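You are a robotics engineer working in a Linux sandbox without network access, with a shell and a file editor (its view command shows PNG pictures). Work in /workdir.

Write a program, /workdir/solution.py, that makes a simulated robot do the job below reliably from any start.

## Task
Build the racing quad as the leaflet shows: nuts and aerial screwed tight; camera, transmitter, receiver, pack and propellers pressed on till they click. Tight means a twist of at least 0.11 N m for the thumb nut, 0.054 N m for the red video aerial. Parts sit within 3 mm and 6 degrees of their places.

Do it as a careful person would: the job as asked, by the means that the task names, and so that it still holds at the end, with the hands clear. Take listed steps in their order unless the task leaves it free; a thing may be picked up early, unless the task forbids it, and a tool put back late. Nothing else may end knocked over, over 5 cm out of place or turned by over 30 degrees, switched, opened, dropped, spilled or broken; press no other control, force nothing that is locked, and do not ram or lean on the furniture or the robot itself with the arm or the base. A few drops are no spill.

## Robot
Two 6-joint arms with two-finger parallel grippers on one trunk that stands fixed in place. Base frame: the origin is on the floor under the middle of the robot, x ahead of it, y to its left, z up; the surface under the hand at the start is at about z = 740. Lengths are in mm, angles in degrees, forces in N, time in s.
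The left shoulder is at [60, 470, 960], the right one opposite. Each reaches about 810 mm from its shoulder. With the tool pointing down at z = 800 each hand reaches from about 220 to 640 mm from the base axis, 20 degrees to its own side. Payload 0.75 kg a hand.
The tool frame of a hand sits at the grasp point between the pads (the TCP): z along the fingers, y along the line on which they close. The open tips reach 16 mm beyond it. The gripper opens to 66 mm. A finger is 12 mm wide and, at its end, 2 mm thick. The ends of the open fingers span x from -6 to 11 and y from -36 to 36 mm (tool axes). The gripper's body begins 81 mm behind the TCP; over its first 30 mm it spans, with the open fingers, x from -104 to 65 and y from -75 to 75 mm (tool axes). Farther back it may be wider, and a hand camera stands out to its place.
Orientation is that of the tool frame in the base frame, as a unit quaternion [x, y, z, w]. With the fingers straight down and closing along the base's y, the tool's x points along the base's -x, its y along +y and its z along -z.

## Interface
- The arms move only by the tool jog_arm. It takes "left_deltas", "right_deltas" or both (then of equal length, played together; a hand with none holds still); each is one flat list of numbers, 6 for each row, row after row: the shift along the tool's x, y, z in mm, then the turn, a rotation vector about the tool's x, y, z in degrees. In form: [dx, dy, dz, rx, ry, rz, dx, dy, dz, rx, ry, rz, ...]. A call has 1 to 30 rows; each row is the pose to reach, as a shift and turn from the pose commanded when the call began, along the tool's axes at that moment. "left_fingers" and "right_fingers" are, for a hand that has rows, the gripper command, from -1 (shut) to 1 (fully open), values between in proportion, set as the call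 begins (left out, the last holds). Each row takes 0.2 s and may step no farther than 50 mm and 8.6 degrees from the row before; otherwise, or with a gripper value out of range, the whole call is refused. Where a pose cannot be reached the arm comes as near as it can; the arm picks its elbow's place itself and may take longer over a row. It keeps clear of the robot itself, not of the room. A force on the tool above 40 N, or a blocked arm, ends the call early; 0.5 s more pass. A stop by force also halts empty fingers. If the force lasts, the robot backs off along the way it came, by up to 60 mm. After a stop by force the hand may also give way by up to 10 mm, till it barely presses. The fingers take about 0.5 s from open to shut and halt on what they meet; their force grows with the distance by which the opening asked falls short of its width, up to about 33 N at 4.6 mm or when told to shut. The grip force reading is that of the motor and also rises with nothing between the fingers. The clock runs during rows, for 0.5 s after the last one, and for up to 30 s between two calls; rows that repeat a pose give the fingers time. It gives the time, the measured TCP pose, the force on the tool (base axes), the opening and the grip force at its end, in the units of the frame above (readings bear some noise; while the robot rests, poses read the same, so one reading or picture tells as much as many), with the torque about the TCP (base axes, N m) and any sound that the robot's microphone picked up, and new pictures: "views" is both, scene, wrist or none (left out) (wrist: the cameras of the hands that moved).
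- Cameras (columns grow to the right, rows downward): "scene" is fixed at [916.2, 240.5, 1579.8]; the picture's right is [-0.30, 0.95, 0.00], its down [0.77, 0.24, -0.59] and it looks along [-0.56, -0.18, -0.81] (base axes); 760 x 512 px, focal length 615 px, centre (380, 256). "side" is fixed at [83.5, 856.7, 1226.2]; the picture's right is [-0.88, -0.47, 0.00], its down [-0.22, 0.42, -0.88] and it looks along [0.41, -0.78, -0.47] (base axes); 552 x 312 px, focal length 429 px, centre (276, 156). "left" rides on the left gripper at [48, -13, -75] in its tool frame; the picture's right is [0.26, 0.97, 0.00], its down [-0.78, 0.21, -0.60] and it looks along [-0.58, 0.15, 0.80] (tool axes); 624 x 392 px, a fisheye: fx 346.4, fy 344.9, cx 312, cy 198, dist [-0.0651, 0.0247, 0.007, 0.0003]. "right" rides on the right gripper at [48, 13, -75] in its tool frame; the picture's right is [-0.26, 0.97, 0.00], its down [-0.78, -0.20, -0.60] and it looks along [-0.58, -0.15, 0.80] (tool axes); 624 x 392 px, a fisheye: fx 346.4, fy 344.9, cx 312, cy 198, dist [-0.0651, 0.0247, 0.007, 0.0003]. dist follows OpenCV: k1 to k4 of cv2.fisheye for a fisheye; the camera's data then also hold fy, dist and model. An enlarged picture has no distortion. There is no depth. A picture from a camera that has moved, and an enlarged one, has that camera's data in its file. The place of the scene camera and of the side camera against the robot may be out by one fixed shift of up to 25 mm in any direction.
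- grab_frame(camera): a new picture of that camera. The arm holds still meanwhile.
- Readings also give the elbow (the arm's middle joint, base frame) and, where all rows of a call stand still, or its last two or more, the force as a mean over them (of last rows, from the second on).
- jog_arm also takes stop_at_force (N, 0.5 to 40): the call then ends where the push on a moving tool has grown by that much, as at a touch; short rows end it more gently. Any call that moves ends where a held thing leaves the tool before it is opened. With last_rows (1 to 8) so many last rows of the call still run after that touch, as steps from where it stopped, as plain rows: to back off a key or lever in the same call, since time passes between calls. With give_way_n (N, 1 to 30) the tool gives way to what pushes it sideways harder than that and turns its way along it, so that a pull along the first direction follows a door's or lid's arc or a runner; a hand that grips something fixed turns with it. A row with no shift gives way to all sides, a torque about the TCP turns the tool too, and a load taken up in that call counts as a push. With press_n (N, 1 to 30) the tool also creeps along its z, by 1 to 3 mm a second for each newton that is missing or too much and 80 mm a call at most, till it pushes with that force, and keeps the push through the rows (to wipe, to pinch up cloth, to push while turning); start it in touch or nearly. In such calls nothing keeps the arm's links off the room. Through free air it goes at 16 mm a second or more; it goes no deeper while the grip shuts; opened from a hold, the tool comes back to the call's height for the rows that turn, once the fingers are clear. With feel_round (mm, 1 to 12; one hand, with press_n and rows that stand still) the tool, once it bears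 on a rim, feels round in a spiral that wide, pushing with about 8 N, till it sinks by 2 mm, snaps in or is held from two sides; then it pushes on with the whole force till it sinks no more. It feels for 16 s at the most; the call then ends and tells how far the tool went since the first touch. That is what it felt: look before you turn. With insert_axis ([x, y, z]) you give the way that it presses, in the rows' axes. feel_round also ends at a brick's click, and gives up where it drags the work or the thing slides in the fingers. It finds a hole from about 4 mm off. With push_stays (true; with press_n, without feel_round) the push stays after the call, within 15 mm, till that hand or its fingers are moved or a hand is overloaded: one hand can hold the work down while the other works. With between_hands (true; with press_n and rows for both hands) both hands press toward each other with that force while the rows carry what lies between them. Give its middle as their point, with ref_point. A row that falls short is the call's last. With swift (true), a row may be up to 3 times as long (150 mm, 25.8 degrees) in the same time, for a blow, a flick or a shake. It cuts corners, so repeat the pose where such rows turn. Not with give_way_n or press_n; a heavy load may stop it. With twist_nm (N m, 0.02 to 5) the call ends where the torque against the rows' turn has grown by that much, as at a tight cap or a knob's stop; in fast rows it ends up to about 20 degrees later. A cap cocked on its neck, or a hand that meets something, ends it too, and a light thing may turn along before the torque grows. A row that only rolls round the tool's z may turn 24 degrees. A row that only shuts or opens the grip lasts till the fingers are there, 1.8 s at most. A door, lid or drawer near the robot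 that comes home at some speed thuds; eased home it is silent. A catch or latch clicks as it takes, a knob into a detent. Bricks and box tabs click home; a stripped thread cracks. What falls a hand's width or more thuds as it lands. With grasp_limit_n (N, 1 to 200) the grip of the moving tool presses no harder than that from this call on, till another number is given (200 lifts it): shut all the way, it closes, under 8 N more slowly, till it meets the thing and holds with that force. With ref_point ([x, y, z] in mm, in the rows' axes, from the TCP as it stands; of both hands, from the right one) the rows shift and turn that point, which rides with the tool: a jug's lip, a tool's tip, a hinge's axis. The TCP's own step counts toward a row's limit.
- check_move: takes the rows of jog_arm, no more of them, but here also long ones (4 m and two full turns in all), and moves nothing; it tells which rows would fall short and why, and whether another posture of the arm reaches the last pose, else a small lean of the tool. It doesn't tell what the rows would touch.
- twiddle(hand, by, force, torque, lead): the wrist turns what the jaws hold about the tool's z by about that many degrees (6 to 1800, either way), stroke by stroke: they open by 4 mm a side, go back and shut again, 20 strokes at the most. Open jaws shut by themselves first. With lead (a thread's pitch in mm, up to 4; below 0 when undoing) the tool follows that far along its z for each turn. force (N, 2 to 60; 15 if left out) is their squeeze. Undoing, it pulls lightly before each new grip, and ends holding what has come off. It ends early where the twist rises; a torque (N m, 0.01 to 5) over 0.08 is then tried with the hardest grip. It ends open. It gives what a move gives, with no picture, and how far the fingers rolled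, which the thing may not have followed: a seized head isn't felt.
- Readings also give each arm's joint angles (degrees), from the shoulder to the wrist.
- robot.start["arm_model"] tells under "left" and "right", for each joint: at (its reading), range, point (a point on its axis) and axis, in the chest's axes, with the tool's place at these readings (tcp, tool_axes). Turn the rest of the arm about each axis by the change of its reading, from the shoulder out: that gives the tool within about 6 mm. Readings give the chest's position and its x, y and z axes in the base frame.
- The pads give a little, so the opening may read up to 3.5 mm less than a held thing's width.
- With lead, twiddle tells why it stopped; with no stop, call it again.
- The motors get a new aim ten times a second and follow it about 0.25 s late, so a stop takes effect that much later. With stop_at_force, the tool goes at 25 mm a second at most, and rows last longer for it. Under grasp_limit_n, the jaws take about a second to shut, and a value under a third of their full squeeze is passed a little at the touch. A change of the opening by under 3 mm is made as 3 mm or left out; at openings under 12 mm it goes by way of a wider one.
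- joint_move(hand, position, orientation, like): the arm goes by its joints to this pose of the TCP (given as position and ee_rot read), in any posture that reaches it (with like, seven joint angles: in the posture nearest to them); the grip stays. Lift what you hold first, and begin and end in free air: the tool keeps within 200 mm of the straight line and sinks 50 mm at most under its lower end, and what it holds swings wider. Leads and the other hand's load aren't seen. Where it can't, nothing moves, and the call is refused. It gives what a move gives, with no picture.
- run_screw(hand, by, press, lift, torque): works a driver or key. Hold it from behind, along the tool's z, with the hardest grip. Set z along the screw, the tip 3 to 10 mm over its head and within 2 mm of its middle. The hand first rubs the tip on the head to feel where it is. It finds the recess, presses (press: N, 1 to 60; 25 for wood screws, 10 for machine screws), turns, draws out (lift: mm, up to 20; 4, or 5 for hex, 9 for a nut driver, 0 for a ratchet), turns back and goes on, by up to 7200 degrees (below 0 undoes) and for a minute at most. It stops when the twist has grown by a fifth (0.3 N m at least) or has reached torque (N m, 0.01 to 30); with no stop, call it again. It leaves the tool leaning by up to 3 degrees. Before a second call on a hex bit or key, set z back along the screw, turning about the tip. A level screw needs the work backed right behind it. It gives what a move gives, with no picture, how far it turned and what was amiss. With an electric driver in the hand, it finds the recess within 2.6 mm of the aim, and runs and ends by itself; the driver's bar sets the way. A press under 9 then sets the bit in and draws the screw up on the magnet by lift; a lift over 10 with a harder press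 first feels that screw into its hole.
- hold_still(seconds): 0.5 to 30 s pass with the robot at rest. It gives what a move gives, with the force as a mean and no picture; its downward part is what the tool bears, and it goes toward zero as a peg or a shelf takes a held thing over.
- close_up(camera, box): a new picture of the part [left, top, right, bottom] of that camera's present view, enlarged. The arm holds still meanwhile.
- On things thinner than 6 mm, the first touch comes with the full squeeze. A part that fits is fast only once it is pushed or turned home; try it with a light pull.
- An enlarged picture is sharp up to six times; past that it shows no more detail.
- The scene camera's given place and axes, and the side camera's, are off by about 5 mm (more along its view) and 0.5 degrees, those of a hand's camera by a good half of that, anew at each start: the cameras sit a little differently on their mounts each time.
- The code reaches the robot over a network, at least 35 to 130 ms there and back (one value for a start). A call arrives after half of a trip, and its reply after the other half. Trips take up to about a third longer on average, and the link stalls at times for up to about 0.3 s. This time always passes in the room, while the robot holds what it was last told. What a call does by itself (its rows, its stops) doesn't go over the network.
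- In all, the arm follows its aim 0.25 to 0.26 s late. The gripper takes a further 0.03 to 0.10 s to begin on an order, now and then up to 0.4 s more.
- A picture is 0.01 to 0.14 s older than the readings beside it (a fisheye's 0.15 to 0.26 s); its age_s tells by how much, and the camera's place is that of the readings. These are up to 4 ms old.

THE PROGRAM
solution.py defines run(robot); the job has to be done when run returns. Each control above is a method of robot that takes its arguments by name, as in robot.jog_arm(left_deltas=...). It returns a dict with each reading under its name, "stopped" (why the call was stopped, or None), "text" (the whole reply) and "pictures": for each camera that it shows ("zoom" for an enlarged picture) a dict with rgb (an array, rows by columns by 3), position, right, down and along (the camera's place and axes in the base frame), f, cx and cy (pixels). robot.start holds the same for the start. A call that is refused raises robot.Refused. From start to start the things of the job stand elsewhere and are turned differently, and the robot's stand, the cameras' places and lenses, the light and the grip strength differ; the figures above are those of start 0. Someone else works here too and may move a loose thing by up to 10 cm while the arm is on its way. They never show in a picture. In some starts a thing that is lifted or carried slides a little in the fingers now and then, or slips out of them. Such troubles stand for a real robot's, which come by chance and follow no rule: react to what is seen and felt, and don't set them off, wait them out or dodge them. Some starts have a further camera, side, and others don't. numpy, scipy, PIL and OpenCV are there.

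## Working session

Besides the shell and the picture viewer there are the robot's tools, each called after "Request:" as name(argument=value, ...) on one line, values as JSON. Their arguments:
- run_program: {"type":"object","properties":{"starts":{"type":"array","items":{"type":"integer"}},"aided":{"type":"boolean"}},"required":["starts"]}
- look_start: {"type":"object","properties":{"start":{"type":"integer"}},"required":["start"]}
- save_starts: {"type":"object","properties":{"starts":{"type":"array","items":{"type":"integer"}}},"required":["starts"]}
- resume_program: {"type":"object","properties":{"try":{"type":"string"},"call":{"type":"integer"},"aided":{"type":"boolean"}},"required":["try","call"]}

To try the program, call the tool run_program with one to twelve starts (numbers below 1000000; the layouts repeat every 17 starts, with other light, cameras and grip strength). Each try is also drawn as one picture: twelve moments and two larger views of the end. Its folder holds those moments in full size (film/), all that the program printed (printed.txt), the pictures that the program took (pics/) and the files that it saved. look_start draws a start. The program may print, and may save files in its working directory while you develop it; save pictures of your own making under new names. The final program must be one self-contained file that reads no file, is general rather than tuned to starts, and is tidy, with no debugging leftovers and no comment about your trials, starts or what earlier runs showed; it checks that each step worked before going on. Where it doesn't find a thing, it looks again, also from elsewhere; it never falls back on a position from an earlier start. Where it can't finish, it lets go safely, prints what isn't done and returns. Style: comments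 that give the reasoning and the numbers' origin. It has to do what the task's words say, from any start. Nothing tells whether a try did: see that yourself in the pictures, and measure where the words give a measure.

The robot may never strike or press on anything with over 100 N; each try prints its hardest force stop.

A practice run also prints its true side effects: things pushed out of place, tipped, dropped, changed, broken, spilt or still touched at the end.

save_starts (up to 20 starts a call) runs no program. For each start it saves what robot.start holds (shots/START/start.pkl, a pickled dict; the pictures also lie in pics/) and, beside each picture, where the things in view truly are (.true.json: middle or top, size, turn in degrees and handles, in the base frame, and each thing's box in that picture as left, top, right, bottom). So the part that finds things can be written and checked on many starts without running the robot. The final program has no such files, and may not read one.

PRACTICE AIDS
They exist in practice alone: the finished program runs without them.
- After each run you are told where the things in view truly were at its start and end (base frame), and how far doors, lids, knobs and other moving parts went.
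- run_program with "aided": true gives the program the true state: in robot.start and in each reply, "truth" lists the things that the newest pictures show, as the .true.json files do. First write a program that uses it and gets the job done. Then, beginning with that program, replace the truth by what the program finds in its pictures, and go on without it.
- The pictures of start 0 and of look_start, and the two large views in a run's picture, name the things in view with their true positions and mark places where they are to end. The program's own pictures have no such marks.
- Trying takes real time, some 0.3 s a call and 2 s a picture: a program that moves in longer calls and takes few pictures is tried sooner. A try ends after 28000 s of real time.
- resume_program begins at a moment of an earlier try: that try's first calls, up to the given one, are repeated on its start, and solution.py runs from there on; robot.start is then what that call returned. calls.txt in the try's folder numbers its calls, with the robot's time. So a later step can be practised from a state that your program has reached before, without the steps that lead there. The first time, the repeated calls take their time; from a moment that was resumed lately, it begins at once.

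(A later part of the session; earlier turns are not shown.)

```bash
cd /workdir && cat src/m_handle.py
```

```text
# ============================================================================
# Taking parts up, setting them down and putting them on their seats.
# ============================================================================
class Seat:
    """Where a part goes on its host, and how it is fixed there: 'lay', 'click' or 'screw'.

    The host is the part on another seat.  The part first meets its pins or guides 'entry' mm above its
    place, and merely laid on them it 'rests' so high.  'keys' are the points of its foot that have to meet them.
    """

    def __init__(self, kind, under, at, way, entry, rests=0.0, keys=((0, 0, 0),)):
        self.name, self.kind, self.under, self.at = kind.name, kind, under, at
        self.way, self.entry, self.rests, self.keys = way, entry, rests, np.array(keys, float)
        self.part, self.done = None, False

    @property
    def host(self):
        return self.under.part

    def goals(self):
        """Every pose in which the part is right; one that is free to turn comes in steps of 20 degrees."""
        turns = 18 if self.kind in (PURPLE, GREEN, NUT, AERIAL) else self.kind.turns
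        ways = pose(spin(2, np.arange(turns) * 360 / turns))
        if self.kind is NUT:
            ways = np.concatenate([ways, ways @ NUT.likes[1]])
        return self.host.T @ self.at @ ways

    def nearest(self, T):
        return min(self.goals(), key=lambda goal: turn_of(inv(goal) @ T))

    def misses(self, T, goal):
        """How far each key is from its place, in the host's axes; a round part's turn does not count."""
        return (apply(T, self.keys) - apply(goal, self.keys)) @ self.host.T[:3, :3]

    def holds(self, T):
        """Whether a part in this pose is on its pins or in its guides, with a margin to the task's 3 mm and 6 degrees."""
        goal = self.nearest(T)
        misses = self.misses(T, goal)
        misses[:, 2] -= np.clip(misses[:, 2], 0, self.rests)
        return np.abs(misses).max() < 1.8 and angle(T[:3, 2], goal[:3, 2]) < (4 if self.way == "lay" else 8)


class Hands(Lookout):
    """The skills of the hands."""

    def holding(self, arm):
        """The pads give, so the opening reads up to 3.5 mm less than the part is wide."""
        return -4.6 < arm.width - arm.held_width < 3

    def weigh(self, arm, picture, doubt=1.0):
        """Measure how the held part sits in the hand.  False if the picture does not show it there."""
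        thing, tool = arm.held, picture.camera @ inv(arm.mount)
        others = nearby(thing.shape, tool @ arm.in_hand, self.bench.others(thing))

        def fitted(in_hand, scale):
            T = tool @ in_hand
            # The pads fix it across the fingers; along them it may slide, and it may turn between them.
            covariance = np.linalg.inv(belief(np.array([1, 2, 1]) * scale, np.array([0.8, 0.3, 0.8]) * scale, tool[:3, :3]))
            prior = np.linalg.inv(widened(covariance, apply(T, thing.shape.centre) - apply(tool, PAD)))
            return fit(thing.shape, T, [picture], prior, min(2.5 * scale, 6), others, 900)

        found = fitted(arm.in_hand, doubt)
        if found.quality < max(0.5, arm.weighed - 0.2):
            # It may have swung round between the pads, or slid along them; but that has to explain much more.
            swings = [about(PAD, rot(Y, turn)) for turn in range(-48, 49, 8)]
            slides = [shift(x, 0, z) for x in (-6, 0, 6) for z in (-5, 0, 5)]
            start, least, length = arm.in_hand, found.quality + 0.12, 0.6 * found.length
            for moves in (swings, slides, swings[4:9]):
                best = max((fitted(move @ start, 2.5) for move in moves), key=lambda one: one.quality * (one.length > length))
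                start = inv(tool) @ best.T
                if best.quality > least and best.length > length:
                    found, least = best, best.quality
                if found.quality > 0.65:
                    break
        arm.weighed = found.quality
        if found.quality > 0.3:
            arm.in_hand = inv(tool) @ found.T
        note(what='weigh', q=found.quality, n=picture.n, T=found.T, kind=thing.kind.name, in_hand=arm.in_hand)
        return found.quality > 0.3

    def snap_held(self, arm, seat=None, doubt=1.0, free=True):
        """A picture of the held part, and of its seat if it is near."""
        T, shape = arm.tool @ arm.in_hand, arm.held.shape
        middle = apply(T, shape.centre if seat is None else (shape.centre + seat.keys[0]) / 2)
        picture = self.snap(arm, middle, max(shape.radius + 15, 60), seat and seat.host, free)
        return self.holding(arm) and self.weigh(arm, picture, doubt)

    def release(self, arm):
        """Open, no wider than there is room, and go straight up."""
        thing = arm.held
        thing.T = arm.tool @ arm.in_hand
        arm.fingers(self.bench.relief(thing).opening(arm.tool, max(arm.held_width, arm.width), 1.5))
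        arm.held = None
        arm.rise(40)

    def pick(self, thing, plan):
        """Take a part up.  False if it has moved, or the fingers did not get it."""
        arm, grips = plan.arm, thing.kind.grips
        width, grip = grips.widths[plan.grip], grips.tools[plan.grip]
        tool = plan.start @ grip
        opening = self.bench.relief(thing).opening(tool, width + 0.6 * turn_of(inv(thing.T) @ plan.start), 3)
        if not self.travel(arm, arm.above(tool, PAD), opening):
            return False
        seen = self.snap(arm, thing.centre, max(thing.shape.radius + 15, 60), thing).host
        note(what='hover', q=seen.quality, off=gap(seen.T, thing.T))
        if seen.quality < 0.3:
            return False
        if not arm.settle(tool, PAD, 0.9, 3):
            thing.failed.append(grip)
            arm.rise(40)
            return False
        arm.held, arm.held_width, arm.weighed = thing, width, 0.0
        arm.in_hand = inv(arm.tool) @ plan.start
        arm.in_hand[1, 3] = inv(grip)[1, 3]
        arm.fingers(0)
        note(what='grip', width=arm.width, expected=width)
        if not self.holding(arm):
            thing.failed.append(grip)
            arm.fingers(opening)
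            arm.held = None
            arm.rise(40)
            return False
        self.bench.vacate(thing)
        arm.rise(35)
        self.snap_held(arm, doubt=2)
        return True

    def set_down(self, arm, tool):
        """Stand the held part on the mat, with the tool turned and placed about like this."""
        thing = arm.held
        for last in (False, True):
            T = shift(0, 0, MAT + 0.2 - apply(tool @ arm.in_hand, thing.shape.vertices)[:, 2].min()) @ tool
            T = shift(0, 0, max(0.3 - self.bench.relief(thing).finger_room(T[None], np.array([arm.width]))[0][0], 0)) @ T
            if last:
                arm.settle(T, PAD, 1.2, 1)
            elif not self.travel(arm, arm.above(T, PAD)) or not self.snap_held(arm):
                return False
        self.release(arm)
        thing.T = thing.kind.settled(thing.T, MAT)
        return True

    def aim(self, arm, seat, goal, offset):
        """Bring the held part just over its pins, checking by pictures till it is right to half a millimetre."""
        hover = shift((seat.entry + 3) * seat.host.T[:3, 2] + offset) @ goal
        for k in range(5):
            if not arm.settle(hover @ inv(arm.in_hand), apply(arm.in_hand, seat.keys[0])) \
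                    or not self.snap_held(arm, seat, 0.6):
                return False
            misses = seat.misses(arm.tool @ arm.in_hand, hover)
            note(what='aim', misses=misses, tries=k)
            if np.linalg.norm(misses[:, :2], axis=1).max() < 0.55 + 0.12 * k:
                break
        return True

    def height(self, arm, seat, goal):
        """How far the held part's highest key is above its place."""
        return seat.misses(arm.tool @ arm.in_hand, goal)[:, 2].max()

    def fits(self, arm, goal):
        """Whether the hand can bring the part there, as it now sits between the fingers."""
        tool = goal[None] @ inv(arm.in_hand)
        room = self.bench.relief(arm.held).finger_room(tool, np.array([arm.held_width]))[0][0]
        return leeway(arm.joints(tool[0])) > 1 and room > -1

    def engage(self, arm, seat, goal):
        """Get the held part onto its pins.  After a miss it tries again, a little to one side."""
        up, key = seat.host.T[:3, 2], apply(arm.in_hand, seat.keys[0])
        low = max(seat.entry - 6, seat.rests)
        start = shift((seat.entry + 3) * up) @ goal @ inv(arm.in_hand)
        if not (self.fits(arm, goal) and self.travel(arm, arm.above(start, key)) and self.snap_held(arm, seat)):
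            return False
        for attempt in range(7):
            offset = rot(Z, 137 * attempt) @ X * 0.4 * np.sqrt(max(attempt - 1, 0))
            if not self.aim(arm, seat, goal, offset):
                return False
            clicks = arm.clicks
            arm.creep(-up * (self.height(arm, seat, goal) - low + 1.5 * (low == seat.rests)))
            by_reading = self.height(arm, seat, goal)
            if not self.snap_held(arm, seat, 1.5, False):
                return False
            note(what='engage', misses=seat.misses(arm.tool @ arm.in_hand, goal), reading=by_reading, force=arm.force)
            if self.height(arm, seat, goal) < 0.55 * seat.entry + 0.45 * low or arm.clicks != clicks:
                return True
            arm.rise(12)
        return False

    def press(self, arm, point):
        """Push straight down at a point of the tool, harder and harder, till something clicks.

        Push fits need up to 30 N, and the joints' friction takes a few more.
        """
        rest, last, clicks = arm.aim.copy(), 0.0, arm.clicks
        for force in (6, 12, 18, 24, 30, 35):
            arm.send([rest + arm.flex(-f * Z, point) for f in (*np.linspace(last, force, 5)[1:], force, force)])
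            last = force
            note(what='press', force=force, read=arm.force, heard=arm.reply.get('heard'), at=apply(arm.tool, point))
            if arm.clicks > clicks or arm.reply["stopped"]:
                break
        if not arm.reply["stopped"]:
            arm.send([rest + arm.flex(-f * Z, point) for f in np.linspace(last, 0, 4)[1:]])

    def mount(self, arm, seat, goal):
        """Put the held part on its seat and let go.  False if it is still in the hand, or was lost."""
        clicks = arm.clicks
        if not self.engage(arm, seat, goal):
            return False
        for push in (0.5, 2, 4) if seat.way == "lay" else ():
            arm.creep(-seat.host.T[:3, 2] * (self.height(arm, seat, goal) + push), 2.5)
            self.snap_held(arm, seat, 1.5, False)
            note(what='down', misses=seat.misses(arm.tool @ arm.in_hand, goal), force=arm.force)
            if self.height(arm, seat, goal) < 1.2:
                break
        if seat.way == "click" and arm.clicks <= clicks:
            self.press(arm, PAD)
        self.release(arm)
        return True

    def sight(self, seat):
        """Measure a seat's host afresh: the base plate has play in its jig, and each part on its pins."""
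        host = seat.host
        pictures = self.look(apply(host.T, seat.at[:3, 3]), 75, 2, 170)
        others = nearby(host.shape, host.T, self.bench.others(host))
        found = fit(host.shape, host.T, pictures, belief((0.7, 0.7, 2), 1), 3, others, 900)
        if found.quality < 0.5:
            wider = fit(host.shape, host.T, pictures, belief((2, 2, 5), 4), 9, others, 900)
            found = wider if wider.quality > found.quality + 0.08 else found
        note(what='sight', q=found.quality, off=gap(found.T, host.T))
        if found.quality > 0.4:
            self.bench.move(host, found.T)
        return found.quality > 0.4

    def check(self, thing, seat):
        """Look at a part that was put on its seat.  True if it sits there."""
        host, radius = seat.host, max(thing.shape.radius + 20, 70)
        goal = seat.nearest(thing.T)
        pictures = self.look(thing.centre, radius, 2, max(165, 2.2 * radius), host=host)
        others = nearby(thing.shape, goal, self.bench.others(thing))
        starts = (goal, thing.T) + (shift(0, 0, seat.rests) @ goal,) * (seat.way == "screw")
        found = max((fit(thing.shape, T, pictures, belief(3, 2), 3, others, 900) for T in starts),
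                    key=lambda one: one.quality)
        note(what='check', q=found.quality, misses=seat.misses(found.T, goal), turn=turn_of(inv(goal) @ found.T), tilt=angle(found.T[:3, 2], goal[:3, 2]))
        on_host = inv(host.T) @ found.T
        seen = [picture.host.T for picture in pictures if picture.host.edges > 0.45]
        if seen:
            self.bench.move(host, between(seen[0], seen[-1], 0.5))
        thing.T = host.T @ on_host
        return found.quality > 0.35 and seat.holds(thing.T)
```

```bash
cd /workdir && cat src/mm_fix.py src/n_build.py; cat exp/e16.py exp/e17.py dev/logwrap.py build.py
```

```text
# ============================================================================
# Screwing, and pushing home with the fingertips.
# ============================================================================
# Where the pads take hold (height and width), the twist to reach, and the squeeze while it runs and at the end.
# The twists are about twice those asked for.  The pads hold 1.7 times the squeeze at the rim, so the
# first squeeze slips before it does harm, and the second a little beyond that twist.
Thread = collections.namedtuple("Thread", "height width twist running tightening")
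THREADS = {NUT: Thread(8, 13.8, 0.19, 15, 27), AERIAL: Thread(63, 18, 0.11, 13, 15)}
LEAD = 0.7 / 360                        # mm a degree, on both threads
TIPS = np.array([(x, y, 16.0) for x in FINGER_CUTS[0][1:3] for y in (-1, 1)])
# A point on each part's top to push on; pushing on the aerial seats the transmitter under it.
CROWNS = {CAMERA: (-4, 0, 24), TRANSMITTER: (-6.5, 0, 16.5), AERIAL: (0, 0, 74.1), RECEIVER: (0, 0, 13),
          PACK: (0, 0, 26), PURPLE: (0, 0, 8.9), GREEN: (0, 0, 8.9)}


class Fixer(Hands):
    """Makes parts fast that stand on their seats."""

    def stroke(self, thing, centre):
        """The arm, the first pose and the degrees of the longest clockwise stroke round an upright axis.

        The far threads are out of reach with the fingers straight down.  There the hand leans,
        and the whole arm carries it round the axis.
        """
        leans, turns = np.arange(-45, 46, 5), np.arange(0, -360, -5)
        R = spin(2, turns) @ spin(1, leans)[:, None] @ DOWN
        # Upright, the part is held on the last joint's very axis, so that no other joint has to move.
        pads = PAD * Z + 2 * X * (leans != 0)[:, None, None]
        links = pose(R, centre - (R @ pads[..., None])[..., 0]).reshape(-1, 4, 4)
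        relief, choices = self.bench.relief(thing), []
        for arm in self.arms:
            tools = links @ arm.calibration.flange
            cost = awkwardness(arm, tools)
            free = cost < 9
            free[free] = np.isfinite(relief.crowding(tools[free], np.full(free.sum(), THREADS[thing.kind].width), 3))
            runs = np.cumprod([np.roll(free.reshape(R.shape[:2]), -k, 1) for k in range(67)], 0).sum(0)
            worth = (5 * runs - 1.5 * np.abs(leans)[:, None]).ravel() - 1.5 * np.where(free, cost, np.inf)
            best = worth.argmax()
            choices.append((worth[best] - 15 * (arm in self.parked), arm, tools[best], 5 * (runs.ravel()[best] - 1)))
        return max(choices, key=lambda choice: choice[0])[1:]

    def screw(self, thing, seat, height):
        """Turn a part that stands so high on its thread, stroke by stroke.  True once it is tight."""
        thread = THREADS[thing.kind]
        centre = apply(seat.host.T, seat.at[:3, 3]) + thread.height * Z
        arm, tool, stroke = self.stroke(thing, centre)
        pad, opening, upright = apply(inv(tool), centre), thread.width + 8, -tool[2, 2]
        note(what='stroke', side=arm.side, lean=angle(tool[:3, 2], -Z), degrees=stroke)
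        if stroke < 30 or not self.travel(arm, arm.above(shift(0, 0, height) @ tool, pad), opening):
            return False
        self.snap(arm, centre, 60, seat.host)
        left, tight, twists, mend = height / LEAD, False, [0.0], np.zeros(6)

        def arc(first, last, left):
            """Joint angles every 6 degrees at most, sinking with the thread; 'left' degrees remain at the first."""
            turns = np.linspace(first, last, int(abs(last - first) / 6.01) + 2)
            heights = LEAD * np.maximum(left - np.maximum(turns - first, 0), 0)
            R = spin(2, -turns)
            return arm.joints(pose(R, centre + heights[:, None] * Z - R @ centre) @ tool, tool)

        while left > -720 and not tight:
            start = shift(0, 0, LEAD * max(left, 0)) @ tool
            miss = apply(arm.tool, pad) - apply(start, pad)
            if (norm(miss[:2]) > 1.6 or abs(miss[2]) > 2.2) and not arm.settle(start, pad, 0.7, 3):
                break
            # Near the end it goes in short steps and reads the twist after each: slipping pads would drag the quad.
            careful = left < 200 or twists[-1] > 0.6 * thread.twist
            arm.fingers(0, grasp_limit_n=thread.tightening if careful else thread.running)
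            turned, arm.held_width = 0, thread.width
            while turned < stroke and self.holding(arm) and not tight:
                step = min(15 if careful else left - 150, stroke - turned)
                arm.swing(arc(turned, turned + step, left), pad, 4)
                turned, left = turned + step, left - step
                twists.append(arm.twist / upright)
                tight = careful and (np.mean(twists[-2:]) > thread.twist and min(twists[-2:]) > 0.7 * thread.twist
                                     or np.mean(twists[-5:]) > 0.8 * thread.twist)
                note(what='turn', left=left, step=step, twist=twists[-1], width=arm.width, force=arm.force, miss=miss,
                     off=apply(arm.tool, pad) - centre - LEAD * max(left, 0) * Z)
                if not careful or arm.reply["stopped"]:
                    break
            gripped = self.holding(arm) and not arm.reply["stopped"]
            arm.fingers(opening)
            if tight or not gripped:
                break
            back = arc(turned, 0, left)
            arm.swing(back, pad, 0, mend)
            mend += 0.5 * np.clip(back[-1] - arm.q, -0.6, 0.6) * (np.abs(back[-1] - back[0]) > 0.5)
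        arm.fingers(opening, grasp_limit_n=200)
        arm.rise(40)
        thing.T = shift(0, 0, LEAD * max(left, 0)) @ seat.nearest(thing.T)
        return bool(tight)

    def fasten(self, thing, seat):
        """Screw a part down, and look whether it is down.  False if it has come off its thread."""
        height = seat.rests
        for _ in range(3):
            tight = self.screw(thing, seat, height)
            counted = seat.misses(thing.T, seat.nearest(thing.T))[0, 2]
            there = self.check(thing, seat)
            height = seat.misses(thing.T, seat.nearest(thing.T))[0, 2]
            seat.done = tight and (there and height < 1.3 or counted < 0.5)
            if seat.done or not there:
                return seat.done or tight
            height = float(np.clip(height, 0, seat.rests))
        return True

    def push(self, thing, attempt):
        """Press on a part's top with the shut fingers; each attempt holds the hand a little otherwise."""
        point = apply(thing.T, CROWNS[thing.kind])
        if thing.kind is AERIAL:
            point += 1.5 * unit((thing.seat.host.centre - point) * (1, 1, 0))
        turn, lean, roll = (a.ravel() for a in np.meshgrid(
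            np.arange(0, 360, 20), (0, 12, 22, 32, 42), np.arange(0, 360, 30)))
        R = spin(2, turn) @ spin(1, lean) @ spin(2, roll) @ DOWN
        shares = np.exp(-(R[:, 2] @ TIPS.T) / 0.5)
        touch = shares @ TIPS / shares.sum(1, keepdims=True)
        tools = pose(R, point - (R @ touch[..., None])[..., 0])
        costs = np.array([awkwardness(arm, tools) + 0.5 * (arm in self.parked) for arm in self.arms])
        near = np.nonzero(costs.min(0) < costs.min() + 5)[0]
        costs = costs[:, near] + self.bench.relief().crowding(shift(0, 0, 2.5) @ tools[near], np.zeros(len(near)), 0) \
            + 0.3 * attempt * np.random.default_rng(attempt).random(len(near))
        if not np.isfinite(costs).any():
            return
        a, k = np.unravel_index(costs.argmin(), costs.shape)
        arm, hover, touch = self.arms[a], shift(0, 0, 3) @ tools[near[k]], touch[near[k]]
        if self.travel(arm, arm.above(hover, touch), 22):
            self.snap(arm, point, 70, thing)
            arm.fingers(0)
            if arm.settle(hover, touch, 0.8, 3):
                arm.creep((point - apply(arm.tool, touch) - Z) * Z)
                self.press(arm, touch)
            arm.rise(30)

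    @property
    def clicks(self):
        return sum(arm.clicks for arm in self.arms)

    def latch(self, seat, due):
        """Push parts home till as many clips hold as should; first this seat's part, then those around it.

        The aerial is a long lever on the transmitter, whose clip mostly lets go while the aerial is screwed on.
        """
        clipped = [thing for thing in self.bench.things if thing.seat and thing.kind in CROWNS]
        clipped = [thing for thing in clipped if thing.seat is not seat
                   and not any(other.seat.host is thing for other in clipped)]
        clipped.sort(key=lambda thing: norm(thing.centre - seat.part.centre))
        own = [seat.part] * (6 if seat.kind is AERIAL else 3 if seat.way == "click" else 0)
        for attempt, thing in enumerate(own + clipped * (seat.way != "click")):
            if self.clicks >= due:
                break
            self.push(thing, attempt)
            note(what='push', clicks=self.clicks, due=due)
        return self.clicks >= due


# ============================================================================
# The leaflet's steps.
# ============================================================================
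def corners(x, y):
    return [(0, 0, 0)] + [(sx * x, sy * y, 0) for sx, sy in SIGNS]


class Builder(Fixer):
    """Takes the steps in their order, and gets each part to its seat by whatever legs it needs."""

    def seats(self):
        """The seats in the leaflet's order; a host is mounted before the parts that go on it."""
        base = Seat(BASE, None, EYE, "lay", 0)
        base.part = self.bench.base
        arms = [Seat(MOTOR_ARM, base, pose(rot(Z, heading((sx, sy))), (sx * STACK, sy * STACK, 0)), "lay", 27,
                     keys=[(0, 0, 0), (18.5, 0, 0)]) for sx, sy in SIGNS]
        top = Seat(TOP, base, shift(0, 0, POST_TOP), "lay", 12, keys=corners(POST_X, POST_Y))
        video = Seat(TRANSMITTER, base, shift(TAIL_SEAT, 0, 0), "click", 7, 1, corners(11, 12))
        return [
            *arms,
            Seat(CONTROLLER, base, shift(0, 0, 5), "lay", 22, keys=corners(STACK, STACK)),
            Seat(FLIGHT, base, shift(0, 0, 14), "lay", 13, keys=corners(STACK, STACK)),
            video,
            Seat(CAMERA, base, shift(NOSE_SEAT, 0, 0), "click", 6, 1, corners(9.5, 9.5)),
            top,
            *(Seat(NUT, top, shift(sx * POST_X, sy * POST_Y, 3), "screw", 9, 4.5) for sx, sy in SIGNS),
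            Seat(RECEIVER, top, shift(-50, 0, 3), "click", 5, 1.5, corners(4, 4)),
            Seat(PACK, top, shift(4, 0, 3), "click", 9, 1.5, corners(24, 17)),
            Seat(AERIAL, video, shift(SOCKET, 0, 20), "screw", 7, 2.8),
            *(Seat(PURPLE if sx == sy else GREEN, arm, shift(MOTOR, 0, 22.1), "click", 8.1, 2)
              for (sx, sy), arm in zip(SIGNS, arms))]

    def drop_off(self, arm):
        """Get rid of a part that cannot go where it was meant to, or note that it has slipped out."""
        thing = arm.held
        if self.holding(arm):
            arm.rise(20)
            thing.T = arm.tool @ arm.in_hand
            spots = free_spots(self.bench, thing, self.arms, False)
            tools = spots @ inv(arm.in_hand)
            costs = awkwardness(arm, tools) + np.linalg.norm(tools[:, :3, 3] - arm.tool[:3, 3], axis=1) / 200 \
                + self.bench.relief(thing).crowding(shift(0, 0, 3) @ tools, np.full(len(tools), arm.held_width), 1)
            if np.isfinite(costs).any() and self.set_down(arm, tools[costs.argmin()]):
                return
        thing.T = arm.tool @ arm.in_hand
        self.bench.lose(thing)
        arm.held = None
        arm.fingers(OPEN)
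        arm.rise(30)

    def locate(self, thing):
        """Make sure where a loose part is, searching for it if need be."""
        for _ in range(3):
            if thing.T is None and not self.search(thing):
                return False
            if self.inspect(thing):
                return True
        return False

    def carry(self, thing, seat):
        """One leg of a part's way.  True if it has arrived, False if it is part of the way, None after a mishap."""
        leg = plan(self.bench, self.arms, thing, seat)
        print(thing.kind.name, bool(seat), leg and (leg.arm.side, round(float(leg.cost), 1), leg.direct), self.arms[0].robot.n)
        if not leg or not self.pick(thing, leg):
            return None
        arm, grip = leg.arm, thing.kind.grips.tools[leg.grip]
        if self.mount(arm, seat, leg.goal) if seat and leg.direct else self.set_down(arm, leg.goal @ grip):
            return leg.direct
        if self.holding(arm):
            thing.failed.append(grip)
        self.drop_off(arm)
        return None

    def confirm(self, thing, seat, clicked):
        """Make sure that a part is on its seat, screwing it down if it is of that kind."""
        if seat.way == "screw":
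            return self.fasten(thing, seat)
        seat.done = clicked or self.check(thing, seat)
        return seat.done

    def bring(self, thing, seat=None):
        """Take a part to a seat, or with no seat to a place aside."""
        troubles, unseen = 0, 0
        for leg in range(20):
            if troubles > 7 or unseen > 2:
                break
            if seat:
                self.uncover(thing, unseen)
                if troubles or seat.host.kind is not BASE and not leg:
                    self.sight(seat)
            if not self.locate(thing):
                unseen += 1
                continue
            # A part that slipped out over its seat may have fallen into place.
            clicks = self.clicks
            arrived = seat and seat.holds(thing.T) or self.carry(thing, seat)
            if arrived and (not seat or self.confirm(thing, seat, seat.way == "click" and self.clicks > clicks)):
                if seat:
                    thing.seat, seat.part = seat, thing
                return True
            troubles += arrived is not False
        return False

    def clear_site(self, seats):
        """Move the loose parts that lie where a motor arm is to go, or too near it to be picked up later."""
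        bench = self.bench
        site = bench.footprint([Thing(MOTOR_ARM, seat.goals()[0]) for seat in seats])
        for thing in bench.loose():
            if site.maps[16].take(Relief.cells(apply(thing.T, thing.shape.edge_points))).max() > 0:
                self.bring(thing)

    def uncover(self, thing, sought):
        """Move what lies on a part.  One that is nowhere to be seen may be under the top plate."""
        bench = self.bench
        for other in sorted(bench.loose(), key=lambda other: -other.shape.radius):
            if other is thing or other.kind not in (TOP, PACK, MOTOR_ARM, CONTROLLER, FLIGHT):
                continue
            if thing.T is None:
                covers = other.kind is TOP and (sought or thing.fresh and other.T[2, 2] < 0.9995)
            else:
                over = Relief(bench.heights([other])).maps[2]
                points = apply(thing.T, thing.shape.face_points)
                covers = (over.take(Relief.cells(points)) > points[:, 2].max()).mean() > 0.12
            if covers:
                place = other.T
                if self.bring(other) and thing.T is None:
                    thing.last = place
                return

    def choose(self, seat):
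        """Of the loose parts of the seat's kind, the one that is easiest to bring."""
        parts = [thing for thing in self.bench.things if thing.kind is seat.kind and not thing.seat]
        seen = [thing for thing in parts if thing.T is not None]
        if len(seen) < 2:
            return (seen or parts)[0]
        legs = [plan(self.bench, self.arms, thing, seat) for thing in seen]
        return seen[int(np.argmin([leg.cost if leg else np.inf for leg in legs]))]

    def fill(self, seat):
        """Do one seat.  False if its part is not on it, so that nothing more can be built on."""
        due = self.clicks + (seat.way == "click")
        if not self.bring(self.choose(seat), seat):
            return False
        seat.done = self.latch(seat, due) and seat.done
        return True


def run(robot):
    b=Builder(robot);TAG[0]='begin'
    if not b.begin(): return print('no begin')
    print('missing',[t.kind.name for t in b.bench.things if t.T is None])
    seats=b.seats();checkpoint((b,seats),'begin');TAG[0]='clear';b.clear_site(seats[:4])
    for s in seats:
        TAG[0]=s.name;ok=b.bring(b.choose(s),s);print(s.name,'OK' if ok else 'FAILED');checkpoint((b,seats),s.name)
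        if not ok: break
    for a in b.arms: b.park(a)
def stroke(b,arm,thing,T,centre,width):
    leans,turns=np.arange(-45,46,5),np.arange(0,-360,-5)
    R=spin(2,turns)[None]@spin(1,leans)[:,None]@DOWN
    tools=pose(R,apply(T,centre)-R@(PAD-1.5*X)).reshape(-1,4,4)
    cost=awkwardness(arm,tools);ok=np.nonzero(cost<9)[0];free=np.zeros(len(tools),bool)
    free[ok]=np.isfinite(b.bench.relief(thing).crowding(tools[ok],np.full(len(ok),width),3))
    free=free.reshape(len(leans),-1);runs=np.cumprod([np.roll(free,-k,1) for k in range(37)],0).sum(0)-1
    i,j=np.unravel_index((runs-np.abs(leans)[:,None]/4-.3*np.nan_to_num(cost.reshape(runs.shape),posinf=9)).argmax(),runs.shape)
    print('stroke lean',leans[i],'deg',5*runs[i,j]);return tools[i*len(turns)+j],5.*runs[i,j]
def arc(arm,tool,c,a0,a1,dz=0):
    return [arm.joints(shift(0,0,dz*s)@about(c,rot(Z,-(a0+(a1-a0)*s)))@tool) for s in np.linspace(0,1,int(abs(a1-a0)/5)+2)]
def tru(arm,name,c):
    r=arm.robot.close_up(camera=arm.side,box=[116,0,508,392]);t=r.get('truth') or [];t=t.get('things',[]) if isinstance(t,dict) else t
    if not tru.shown and t: print(str([x for x in t if name in str(x)])[:700]);tru.shown=True
    t=[x for x in t if name in str(x.get('name'))]
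    if not t: return None
    x=min(t,key=lambda x:norm(np.array(x['centre'])-c));return x['centre'],x.get('yaw'),x.get('tilt')
tru.shown=False
def say(arm,tag,*more): print(tag,'w',arm.width,'gf',arm.reply[arm.side+'_grip_force'],'F',arm.force,'Tz',arm.reply[arm.side+'_torque'][2],'z',round(arm.tool[2,3],1),*more)
def screw_test(b,arm,seat,goal,variant):
    thing=arm.held;name='nut' if thing.kind is NUT else 'aerial';up=Z;c=goal[:3,3];cz,width=((0,0,6.8),13.8) if name=='nut' else ((0,0,63),18)
    start=shift((seat.entry+3)*up)@goal@inv(arm.in_hand)
    b.travel(arm,arm.above(start,apply(arm.in_hand,seat.keys[0])));b.snap_held(arm,seat);b.aim(arm,seat,goal,0*X)
    arm.creep(-up*(b.height(arm,seat,goal)-seat.entry+4));b.snap_held(arm,seat,1.5,False)
    mid=c+(0,0,cz[2])-np.r_[b.bench.base.T[:2,3]-np.round((b.bench.base.T[:2,3]-(30,0))/50)*50-(30,0),0]
    say(arm,'down',seat.misses(arm.tool@arm.in_hand,goal),'lean',round(angle(arm.tool[:3,2],-Z)),tru(arm,name,mid))
    arm.creep(-up*3);b.snap_held(arm,seat,1.5,False);say(arm,'down2',seat.misses(arm.tool@arm.in_hand,goal),tru(arm,name,mid))
    tool=shift(0,0,-2)@arm.tool;path=[q for q in itertools.takewhile(lambda q:leeway(q)>4,arc(arm,tool,c,0,120))]
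    arm.follow(path);b.snap_held(arm,seat,1.5,False);say(arm,'first',5*len(path),seat.misses(arm.tool@arm.in_hand,goal),tru(arm,name,mid))
    h=b.height(arm,seat,goal);b.release(arm);print('released',tru(arm,name,mid))
    thing.T=shift(0,0,h)@goal
    tool,deg=stroke(b,arm,thing,goal,cz,width)
    b.travel(arm,arm.above(shift(0,0,h)@tool,PAD),width+8);b.snap(arm,thing.centre,60,seat.host);arm.settle(shift(0,0,h)@tool,PAD,.9,2)
    if variant=='tw':
        for k,(by,tq) in enumerate([(360,.05),(720,.05),(1800,.05),(1800,.13),(360,.2),(360,.4),(360,1.)]):
            r=arm.robot.twiddle(hand=arm.side,by=by,torque=tq,lead=1.);arm.read(r);say(arm,f'tw {by} {tq}',r['time_s'],tru(arm,name,mid))
        arm.read(arm.robot.joint_move(hand=arm.side,position=np.add(arm.reply[arm.side+'_position'],(0,0,60)).tolist(),orientation=arm.reply[arm.side+'_ee_rot']));arm.aim=arm.q.copy()
        return
    z0=None;still=0
    for k in range(30):
        T=shift(0,0,h)@tool
        arm.fingers(0,grasp_limit_n=[15,15,22,200][min(still,3)]);t0=arm.reply[arm.side+'_torque'][2]
        arm.follow(arc(arm,shift(0,0,-1)@T,c,0,deg)[1:]);t=tru(arm,name,mid);say(arm,f's{k} {t0}',t)
        if t:
            if z0 is not None: h+=t[0][2]-z0[0][2];still=still+1 if abs(wrap(t[1]-z0[1]))<12 else 0
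            z0=t
        arm.fingers(width+8)
        if still>4: break
        arm.follow(arc(arm,shift(0,0,h)@tool,c,deg,0)[1:])
    arm.fingers(width+8,grasp_limit_n=200);arm.rise(40)
def run(robot):
    b=Builder(robot);TAG[0]='begin'
    if not b.begin(): return print('no begin')
    print('missing',[t.kind.name for t in b.bench.things if t.T is None])
    seats=b.seats();checkpoint((b,seats),'begin');dx=b.bench.base.T[0,3];dy=b.bench.base.T[1,3]
    s=seats[6] if dy<-25 else seats[8]
    TAG[0]=s.name;ok=b.bring(b.choose(s),s);print(s.name,ok);checkpoint((b,seats),s.name)
    for s,variant in [(seats[15],'own')] if dy<-25 else [(seats[10],'tw'),(seats[9],'own')] if dy<25 else [(seats[10],'own'),(seats[11],'own')]:
        b.mount=lambda arm,seat,goal:screw_test(b,arm,seat,goal,variant) or True
        b.check=lambda thing,seat:print('check',Builder.check(b,thing,seat)) or True
        TAG[0]=s.name;b.bring(b.choose(s),s);del b.mount,b.check;checkpoint((b,seats),s.name)
    for a in b.arms: b.park(a)
import pickle as _pickle, time as _time, traceback as _tb
LOG=[];_R=[None]
def _f(v):
    return np.round(v,2).tolist() if isinstance(v,(np.ndarray,float,np.floating)) else v
def note(**k):
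    LOG.append(dict(k='note',call=_R[0].n,tag=TAG[0],**k))
class _Robot:
    def __init__(s,r): s._r=r;s.start=r.start;s.Refused=r.Refused;s.n=0
    def __getattr__(s,name):
        f=getattr(s._r,name)
        def g(**kw):
            s.n+=1;r=f(**kw)
            e={k:v for k,v in r.items() if k!='pictures' and 'chest' not in k}
            LOG.append(dict(k='call',n=s.n,name=name,kw=kw,r=e))
            if r.get('stopped'): print(f'[{s.n}] STOPPED',r['stopped'][:90])
            for l in r['text'].split('\n'):
                if not l.startswith(('left','right','chest','time')) and name!='close_up' and not r.get('stopped'): print(f'[{s.n}]',l[:100])
            return r
        return g
_zoom,_send=Arm.zoom,Arm.send
def _z(s,*a,**k):
    p=_zoom(s,*a,**k);p.n=s.robot.n;LOG.append(dict(k='pic',n=p.n,side=s.side,q=s.q,width=s.width,pic=p,tag=TAG[0],mount=s.mount));_old.append(LOG[-1])
    while len(_old)>24: _freeze(_old.pop(0))
    return p
def _freeze(l):
    p=l.pop('pic');l.update(camera=p.camera,f=p.f,cx=p.middle[0],cy=p.middle[1],grey=p.grey,blockers=[b[1] for b in p.blockers])
    if hasattr(p,'host'): l['host']=(p.host.T,p.host.edges,p.host.quality)
def _s(s,aims,**k):
    q0=s.q;r=_send(s,aims,**k);LOG.append(dict(k='send',n=s.robot.n,side=s.side,q0=q0,q=s.q,aim=np.array(aims[-1]),way=s.way.copy(),tool=s.tool,force=s.force,width=s.width,tag=TAG[0],t=s.reply['time_s'],by=_tb.extract_stack(limit=2)[0].name));return r
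Arm.zoom,Arm.send=_z,_s
TAG=[''];_old=[]
import fcntl as _fc,ctypes as _ct,os as _os,random as _rd
_trim=_ct.CDLL(None).malloc_trim;_trim(0);_fa=find_all
def find_all(*a):
    try: f=open(f'/tmp/lock{_rd.randrange(3)}','a')
    except OSError: return _fa(*a)
    with f:
        _fc.flock(f,_fc.LOCK_EX);r=_fa(*a);_trim(0);return r
_G={k:v for k,v in globals().items() if isinstance(v,Kind)};_G.update({k+'.shape':v.shape for k,v in _G.items()})
class _P(_pickle.Pickler):
    def persistent_id(s,o):
        if o is _R[0]: return 'robot'
        return next((k for k,v in _G.items() if v is o),None) if isinstance(o,(Kind,Shape)) else None
    def reducer_override(s,o):
        if isinstance(o,type) and globals().get(o.__name__) is o and o.__name__ in _MINE: return eval,(f'__import__("builtins")._CLS["{o.__name__}"]',)
        return NotImplemented
class _U(_pickle.Unpickler):
    def persistent_load(s,k): return _R[0] if k=='robot' else _G[k]
_MINE={k:v for k,v in globals().items() if isinstance(v,type) and v.__module__==Arm.__module__}
import builtins as _b,gzip as _gz;_b._CLS=_MINE
def checkpoint(state,name):
    with _gz.open(f'ckpt_{_R[0].n}.pkl','wb',1) as f: _P(f).dump(state)
    _trim(0);B=state[0].bench;note(what='state',name=name,things=[(t.kind.name,t.T,bool(t.seat)) for t in [B.base]+B.things])
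    _pickle.dump([l for l in LOG if 'pic' not in l],open('log.pkl','wb'))
def restore(path):
    _R[0].n=int(path.split('_')[-1][:-4]);return _U(_gz.open(path)).load()
np.set_printoptions(precision=2,suppress=True,linewidth=200)
def logged(run):
    def r(robot):
        _R[0]=_Robot(robot)
        try: run(_R[0])
        except Exception: print(_tb.format_exc())
        finally:
            for l in _old: _freeze(l)
            _pickle.dump(LOG,open('log.pkl','wb'));print('cpu',round(_time.process_time()),'MB',__import__('resource').getrusage(0).ru_maxrss//1000)
    return r
"""build.py [experiment file]: solution.py = src/*.py (+ the experiment, with logging)"""
import glob,sys
s=''.join(open(f).read() for f in sorted(glob.glob('/workdir/src/*.py')))
if len(sys.argv)>1: s+='\n'+open('/workdir/dev/logwrap.py').read()+'\n'+open(sys.argv[1]).read()+'\n'+'run=logged(run)\n'
else: s=s.rstrip()+'\n'
open('/workdir/solution.py','w').write(s);compile(s,'solution.py','exec')
```

```bash
cd /workdir && cat dev/t_plan.py dev/fake.py dev/lib.py dev/show.py dev/ck.py dev/ed.py
```

```text
exec(open('/workdir/dev/t_find.py').read().split("if __name__")[0])
class A:
    def __init__(s,k,lay):
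        s.side=('left','right')[k];s.shoulder=np.array([60,470.*(1-2*k),960]);s.mount=S[lay]['mount'][k];s.calibration=Calibration(s.shoulder,s.mount);s.calibration.x=S[lay]['x'][k]
def bench_of(lay):
    fr,found=pickle.load(open(f'dev/found/found{lay}.pkl','rb'));B=Bench(fr[:2,3],fr)
    for n,T,q in found: next(t for t in B.things if t.kind.name==n and t.T is None).T=B.rested(next(k for k in KIT if k.name==n),T,3.5)
    f=f'/tmp/clutter{lay}.pkl'
    if not os.path.exists(f):
        B.note_clutter(load(lay)[0]);pickle.dump((B.ground,B.bare),open(f,'wb'))
    B.ground,B.bare=pickle.load(open(f,'rb'));return B,[A(0,lay),A(1,lay)]
THR=9
def yaws(T,n=24): return T@pose(spin(2,np.arange(n)*360/n))
def steps(B):
    b=B.base.T
    for sx,sy in SIGNS: yield MOTOR_ARM,(b@pose(rot(Z,heading((sx,sy))),(sx*STACK,sy*STACK,0)))[None]
    for k,p in ((CONTROLLER,(0,0,5)),(FLIGHT,(0,0,14)),(TRANSMITTER,(TAIL_SEAT,0,0)),(CAMERA,(NOSE_SEAT,0,0)),(TOP,(0,0,29))): yield k,(b@shift(p))[None]
    for sx,sy in SIGNS: G=yaws(b@shift(sx*POST_X,sy*POST_Y,32),1);yield NUT,np.r_[G,G@NUT.likes[1]]
    yield RECEIVER,yaws(b@shift(-50,0,32),4)
    yield PACK,(b@shift(4,0,32))[None]
    yield AERIAL,yaws(b@shift(76.8,0,18),1)
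    for sx,sy in SIGNS: yield PURPLE if sx==sy else GREEN,yaws(b@shift(sx*82.4,sy*82.4,22.1))
if __name__=='__main__':
  for lay in map(int,sys.argv[1:]):
    B,arms=bench_of(lay);t0=time.time();out=[]
    for kind,goals in steps(B):
        C=[t for t in B.things if t.kind is kind and t.T is not None and t.seat is None]
        if not C: out.append(kind.name[:5]+' unseen');continue
        th=min(C,key=lambda t:norm(t.centre-goals[0][:3,3]));txt=''
        for leg in range(5):
            p=plan(B,arms,th,goals)
            if p is None:
                rel=B.relief(th);txt+=' NONE(%s%s)'%('' if np.isfinite(grip_costs(arms,kind,th.T[None],rel)).any() else 'pick','' if np.isfinite(grip_costs(arms,kind,goals,rel)).any() else 'seat');break
            G=kind.grips.tools[p.grip];B.vacate(th);txt+='~'*(turn_of(inv(th.T)@p.start)>1)+f"{p.arm.side[0]}{angle((th.T@G)[:3,2],-Z):.0f}>{angle((p.goal@G)[:3,2],-Z):.0f}"+('b' if kind.grips.costs[p.grip]>=1 else '')+' '
            if leg==0: c=p.cost
            if p.direct: txt+=f'c{c:.0f}';break
            r=min(kind.rests,key=lambda r:kind.tilt_between(r[2,:3],p.goal[2,:3]));T=p.goal
            up=min((l[:3,:3]@r[2,:3] for l in kind.likes),key=lambda u:angle(u,T[2,:3])) if kind.turns or abs(r[2,2])>.9 else unit(T[2,:3]*[1,1,0])
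            T=about(apply(T,kind.balance),align(T[:3,:3]@up,Z))@T;th.T=shift(0,0,MAT-apply(T,kind.shape.vertices)[:,2].min())@T
        th.T=p.goal if p else goals[0];th.seat=1
        if p is None or c>THR: out.append(kind.name[:3]+':'+txt)
    print(lay,OFF[lay],' | '.join(out),round(time.time()-t0),flush=True)
"""dry run of solution.py against an ideal robot without pictures: checks rows and code paths"""
import pickle,sys,numpy as np,cv2,os
from scipy.spatial.transform import Rotation as Rot
g={};exec(compile(open('/workdir/solution.py').read(),'solution.py','exec'),g)
class Fake:
    class Refused(Exception): pass
    def __init__(s):
        s.start=pickle.load(open('/workdir/shots/3/start.pkl','rb'));s.r=dict(s.start,stopped=None);s.t=0
        s.T={h:g['pose'](Rot.from_quat(s.r[h+'_ee_rot']).as_matrix(),s.r[h+'_position']) for h in ('left','right')}
    def jog_arm(s,**k):
        for h,sg in (('left',1),('right',-1)):
            if h+'_deltas' not in k: continue
            D=np.reshape(k[h+'_deltas'],(-1,6));assert len(D)<=30 and np.isfinite(D).all();P=g['pose'](Rot.from_rotvec(D[:,3:],degrees=True).as_matrix(),D[:,:3]);P=np.r_[[np.eye(4)],P]
            e=g['gap'](P[1:],P[:-1]);assert np.linalg.norm(e[:,3:],axis=1).max()<50 and np.linalg.norm(e[:,:3],axis=1).max()<np.radians(8.6)
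            low=(s.T[h]@P)[:,2,3].min();s.T[h]=T=s.T[h]@P[-1];q=g['solve_joints'](g['shift'](-60,-470*sg,-960)@T)*np.where([1,0,0,1,0,1],-sg,1)
            s.r[h+'_position']=T[:3,3];s.r[h+'_ee_rot']=Rot.from_matrix(T[:3,:3]).as_quat();s.r[h+'_joint angles']=np.insert(q,2,0);s.t+=.2*len(D)+.5;s.r['time_s']=s.t
            if h+'_fingers' in k: s.r[h+'_grip_width']=33*(k[h+'_fingers']+1)
            if '-v' in sys.argv: print(h,len(D),T[:3,3].round(),T[:3,2].round(2),q.round(),round(low))
        return dict(s.r,pictures={})
    def close_up(s,camera,box):
        assert min(box)>=0 and box[2]<=624 and box[3]<=392
        return dict(pictures=dict(zoom=dict(rgb=np.full((624,624,3),170,np.uint8),f=430,cx=312,cy=312)))
os.chdir('/tmp');g['Calibration'].begin=lambda s:np.zeros((1,6))
r=Fake();g['run'](r);print('time',r.t)
import os,sys,glob,pickle,json,time
os.environ['OMP_NUM_THREADS']='1';os.environ['OPENBLAS_NUM_THREADS']='1'
sys.path.insert(0,'/workdir');sys.path.insert(0,'/workdir/dev')
for _f in sorted(glob.glob('/workdir/src/*.py')): exec(compile(open(_f).read(),_f,'exec'))
np.set_printoptions(precision=2,suppress=True,linewidth=200)
from mont import mont
def draw(pic,items,others=(),im=None,crop=None,size=None):
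    """items: [(shape,T)] -> BGR picture with outline points (green found, red not)"""
    im=pic.rgb[:,:,::-1].copy() if im is None else im;allp=[]
    for sh,T in items:
        l=outline(sh,T,pic,others,900)
        if len(l['index'])<6: continue
        w=max(.35,.9/np.median(l['scale']));o,m=edges_near(pic,l,2.5*w);s=(np.minimum(1.5*m,1)*np.exp(-.5*(o/w)**2)).max(1)
        for p,k in zip(l['pixels'],s): cv2.circle(im,(int(p[0]*16),int(p[1]*16)),7,(0,255,0) if k>.4 else (255,0,255),-1,cv2.LINE_AA,4)
        allp.append(l['pixels'])
    if crop and allp:
        P=np.concatenate(allp);c=(P.min(0)+P.max(0))/2;h=min(311,(P.max(0)-P.min(0)).max()/2+15);c=np.clip(c,h,623-h)
        im=im[int(c[1]-h):int(c[1]+h),int(c[0]-h):int(c[0]+h)]
    if size: im=cv2.resize(im,(size,size),interpolation=cv2.INTER_AREA if im.shape[0]>size else cv2.INTER_CUBIC)
    return im
def err(A,B): return np.r_[np.degrees(log_rot(A[:3,:3]@B[:3,:3].T)),A[:3,3]-B[:3,3]]
class Run:
    """a try's log and pictures"""
    def __init__(s,name):
        s.dir=sorted(glob.glob(f'/workdir/runs/{name}*'))[0];s.L=pickle.load(open(s.dir+'/log.pkl','rb'));s.pics=[l for l in s.L if l['k']=='pic'];s.notes=[l for l in s.L if l['k']=='note']
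        ns=[l['n'] for l in s.L if l['k']=='call' and l['name']=='close_up'];s.files=dict(zip(ns,sorted(glob.glob(s.dir+'/pics/*_zoom.png'),key=lambda f:int(f.split('/')[-1].split('_')[0]))[-len(ns):]));s.sends=[l for l in s.L if l['k']=='send'];s.calls=[l for l in s.L if l['k']=='call']
    def pic(s,l):
        if isinstance(l,int): l=next(p for p in s.pics if p['n']==l)
        p=Picture(dict(l,rgb=cv2.imread(s.files[l['n']])[:,:,::-1].copy()),l['camera'].copy(),l['grey']);p.q,p.width,p.side,p.n,p.tag=l['q'],l['width'],l['side'],l['n'],l['tag']
        if l['blockers']: p.blockers=[(FINGERS[s],T,1.0) for s,T in zip((-1,1),l['blockers'])]
        return p
exec(open('/workdir/dev/lib.py').read())
def notes(R,lo=0,hi=1e9,what=None):
    for n in R.notes:
        if lo<=n['call']<=hi and n['what']!='state' and (what is None or n['what'] in what):
            d={k:(np.round(v,2).tolist() if isinstance(v,(np.ndarray,float,np.floating)) else v) for k,v in n.items() if k not in('k','tag','what','T','call','in_hand','n')}
            if 'in_hand' in n: d['ih']=np.round(np.r_[np.degrees(log_rot(n['in_hand'][:3,:3])),n['in_hand'][:3,3]],1).tolist()
            if 'misses' in d and len(d['misses'])>2: m=n['misses'];d['misses']=np.round(np.r_[m[0],np.abs(m).max(0)],2).tolist()
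            print(n['call'],n['what'],' '.join(f'{k}={v}' for k,v in d.items()).replace(', ',' '))
KINDS={k.name:k for k in KIT+[BASE]}
def overlay(R,n,size=400,crop=False,plain=False):
    p=R.pic(n);l=next(l for l in R.pics if l['n']==n);items=[]
    for m in R.notes:
        if m.get('n')==n and 'T' in m: items.append((KINDS[m['kind']].shape,m['T']))
    im=draw(p,[] if plain else items,size=size,crop=crop);cv2.putText(im,str(n),(4,16),0,.55,(0,255,255),2);return im
def sheet(R,ns,cols=3,size=400,**k): mont([overlay(R,n,size,**k) for n in ns],'pics/m.png',cols,1)
if __name__=='__main__':
    R=Run(sys.argv[1]);a=sys.argv[2:]
    if a and a[0]=='p': sheet(R,[int(x) for x in a[1:]],min(3,len(a)-1),420 if len(a)>3 else 624)
    elif a and a[0]=='r': sheet(R,[int(x) for x in a[1:]],min(3,len(a)-1),420 if len(a)>3 else 624,plain=True)
    else: notes(R,*[int(x) for x in a[:2]],what=a[2].split(',') if len(a)>2 else None)
exec(open('/workdir/dev/show.py').read().split("if __name__")[0])
exec(open('/workdir/dev/logwrap.py').read())
class _Dummy: n=0
_R[0]=_Dummy()
def load(run,k=-1):
    fs=sorted(glob.glob(f'/workdir/runs/{run}*/ckpt_*.pkl'),key=lambda f:int(f.split('_')[-1][:-4]))
    f=fs[k] if k<20 else next(f for f in fs if f.endswith(f'_{k}.pkl'));print(f);return restore(f)
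def mapim(bench):
    h=bench.heights(bench.known());im=np.dstack([np.clip((h-735)*5,0,255)]*3).astype(np.uint8);im[...,1]+=(bench.bare*50).astype(np.uint8)*(im[...,1]<200)
    m=(bench.middle-Relief.LOW).astype(int);return np.ascontiguousarray(im[m[0]-220:m[0]+200,max(m[1]-480,0):m[1]+480])
def sub(f,a,b):
    f='/workdir/src/'+next(n for n in __import__('os').listdir('/workdir/src') if n.startswith(f+'_'))
    s=open(f).read();assert s.count(a)==1,(f,a,s.count(a));open(f,'w').write(s.replace(a,b))
def cut(f,a,b,new):
    "replace from the start of a up to (not including) b"
    f='/workdir/src/'+next(n for n in __import__('os').listdir('/workdir/src') if n.startswith(f+'_'))
    s=open(f).read();assert s.count(a)==1,(f,a,s.count(a));i=s.index(a);j=s.index(b,i+1) if b else len(s);open(f,'w').write(s[:i]+new+s[j:])
```

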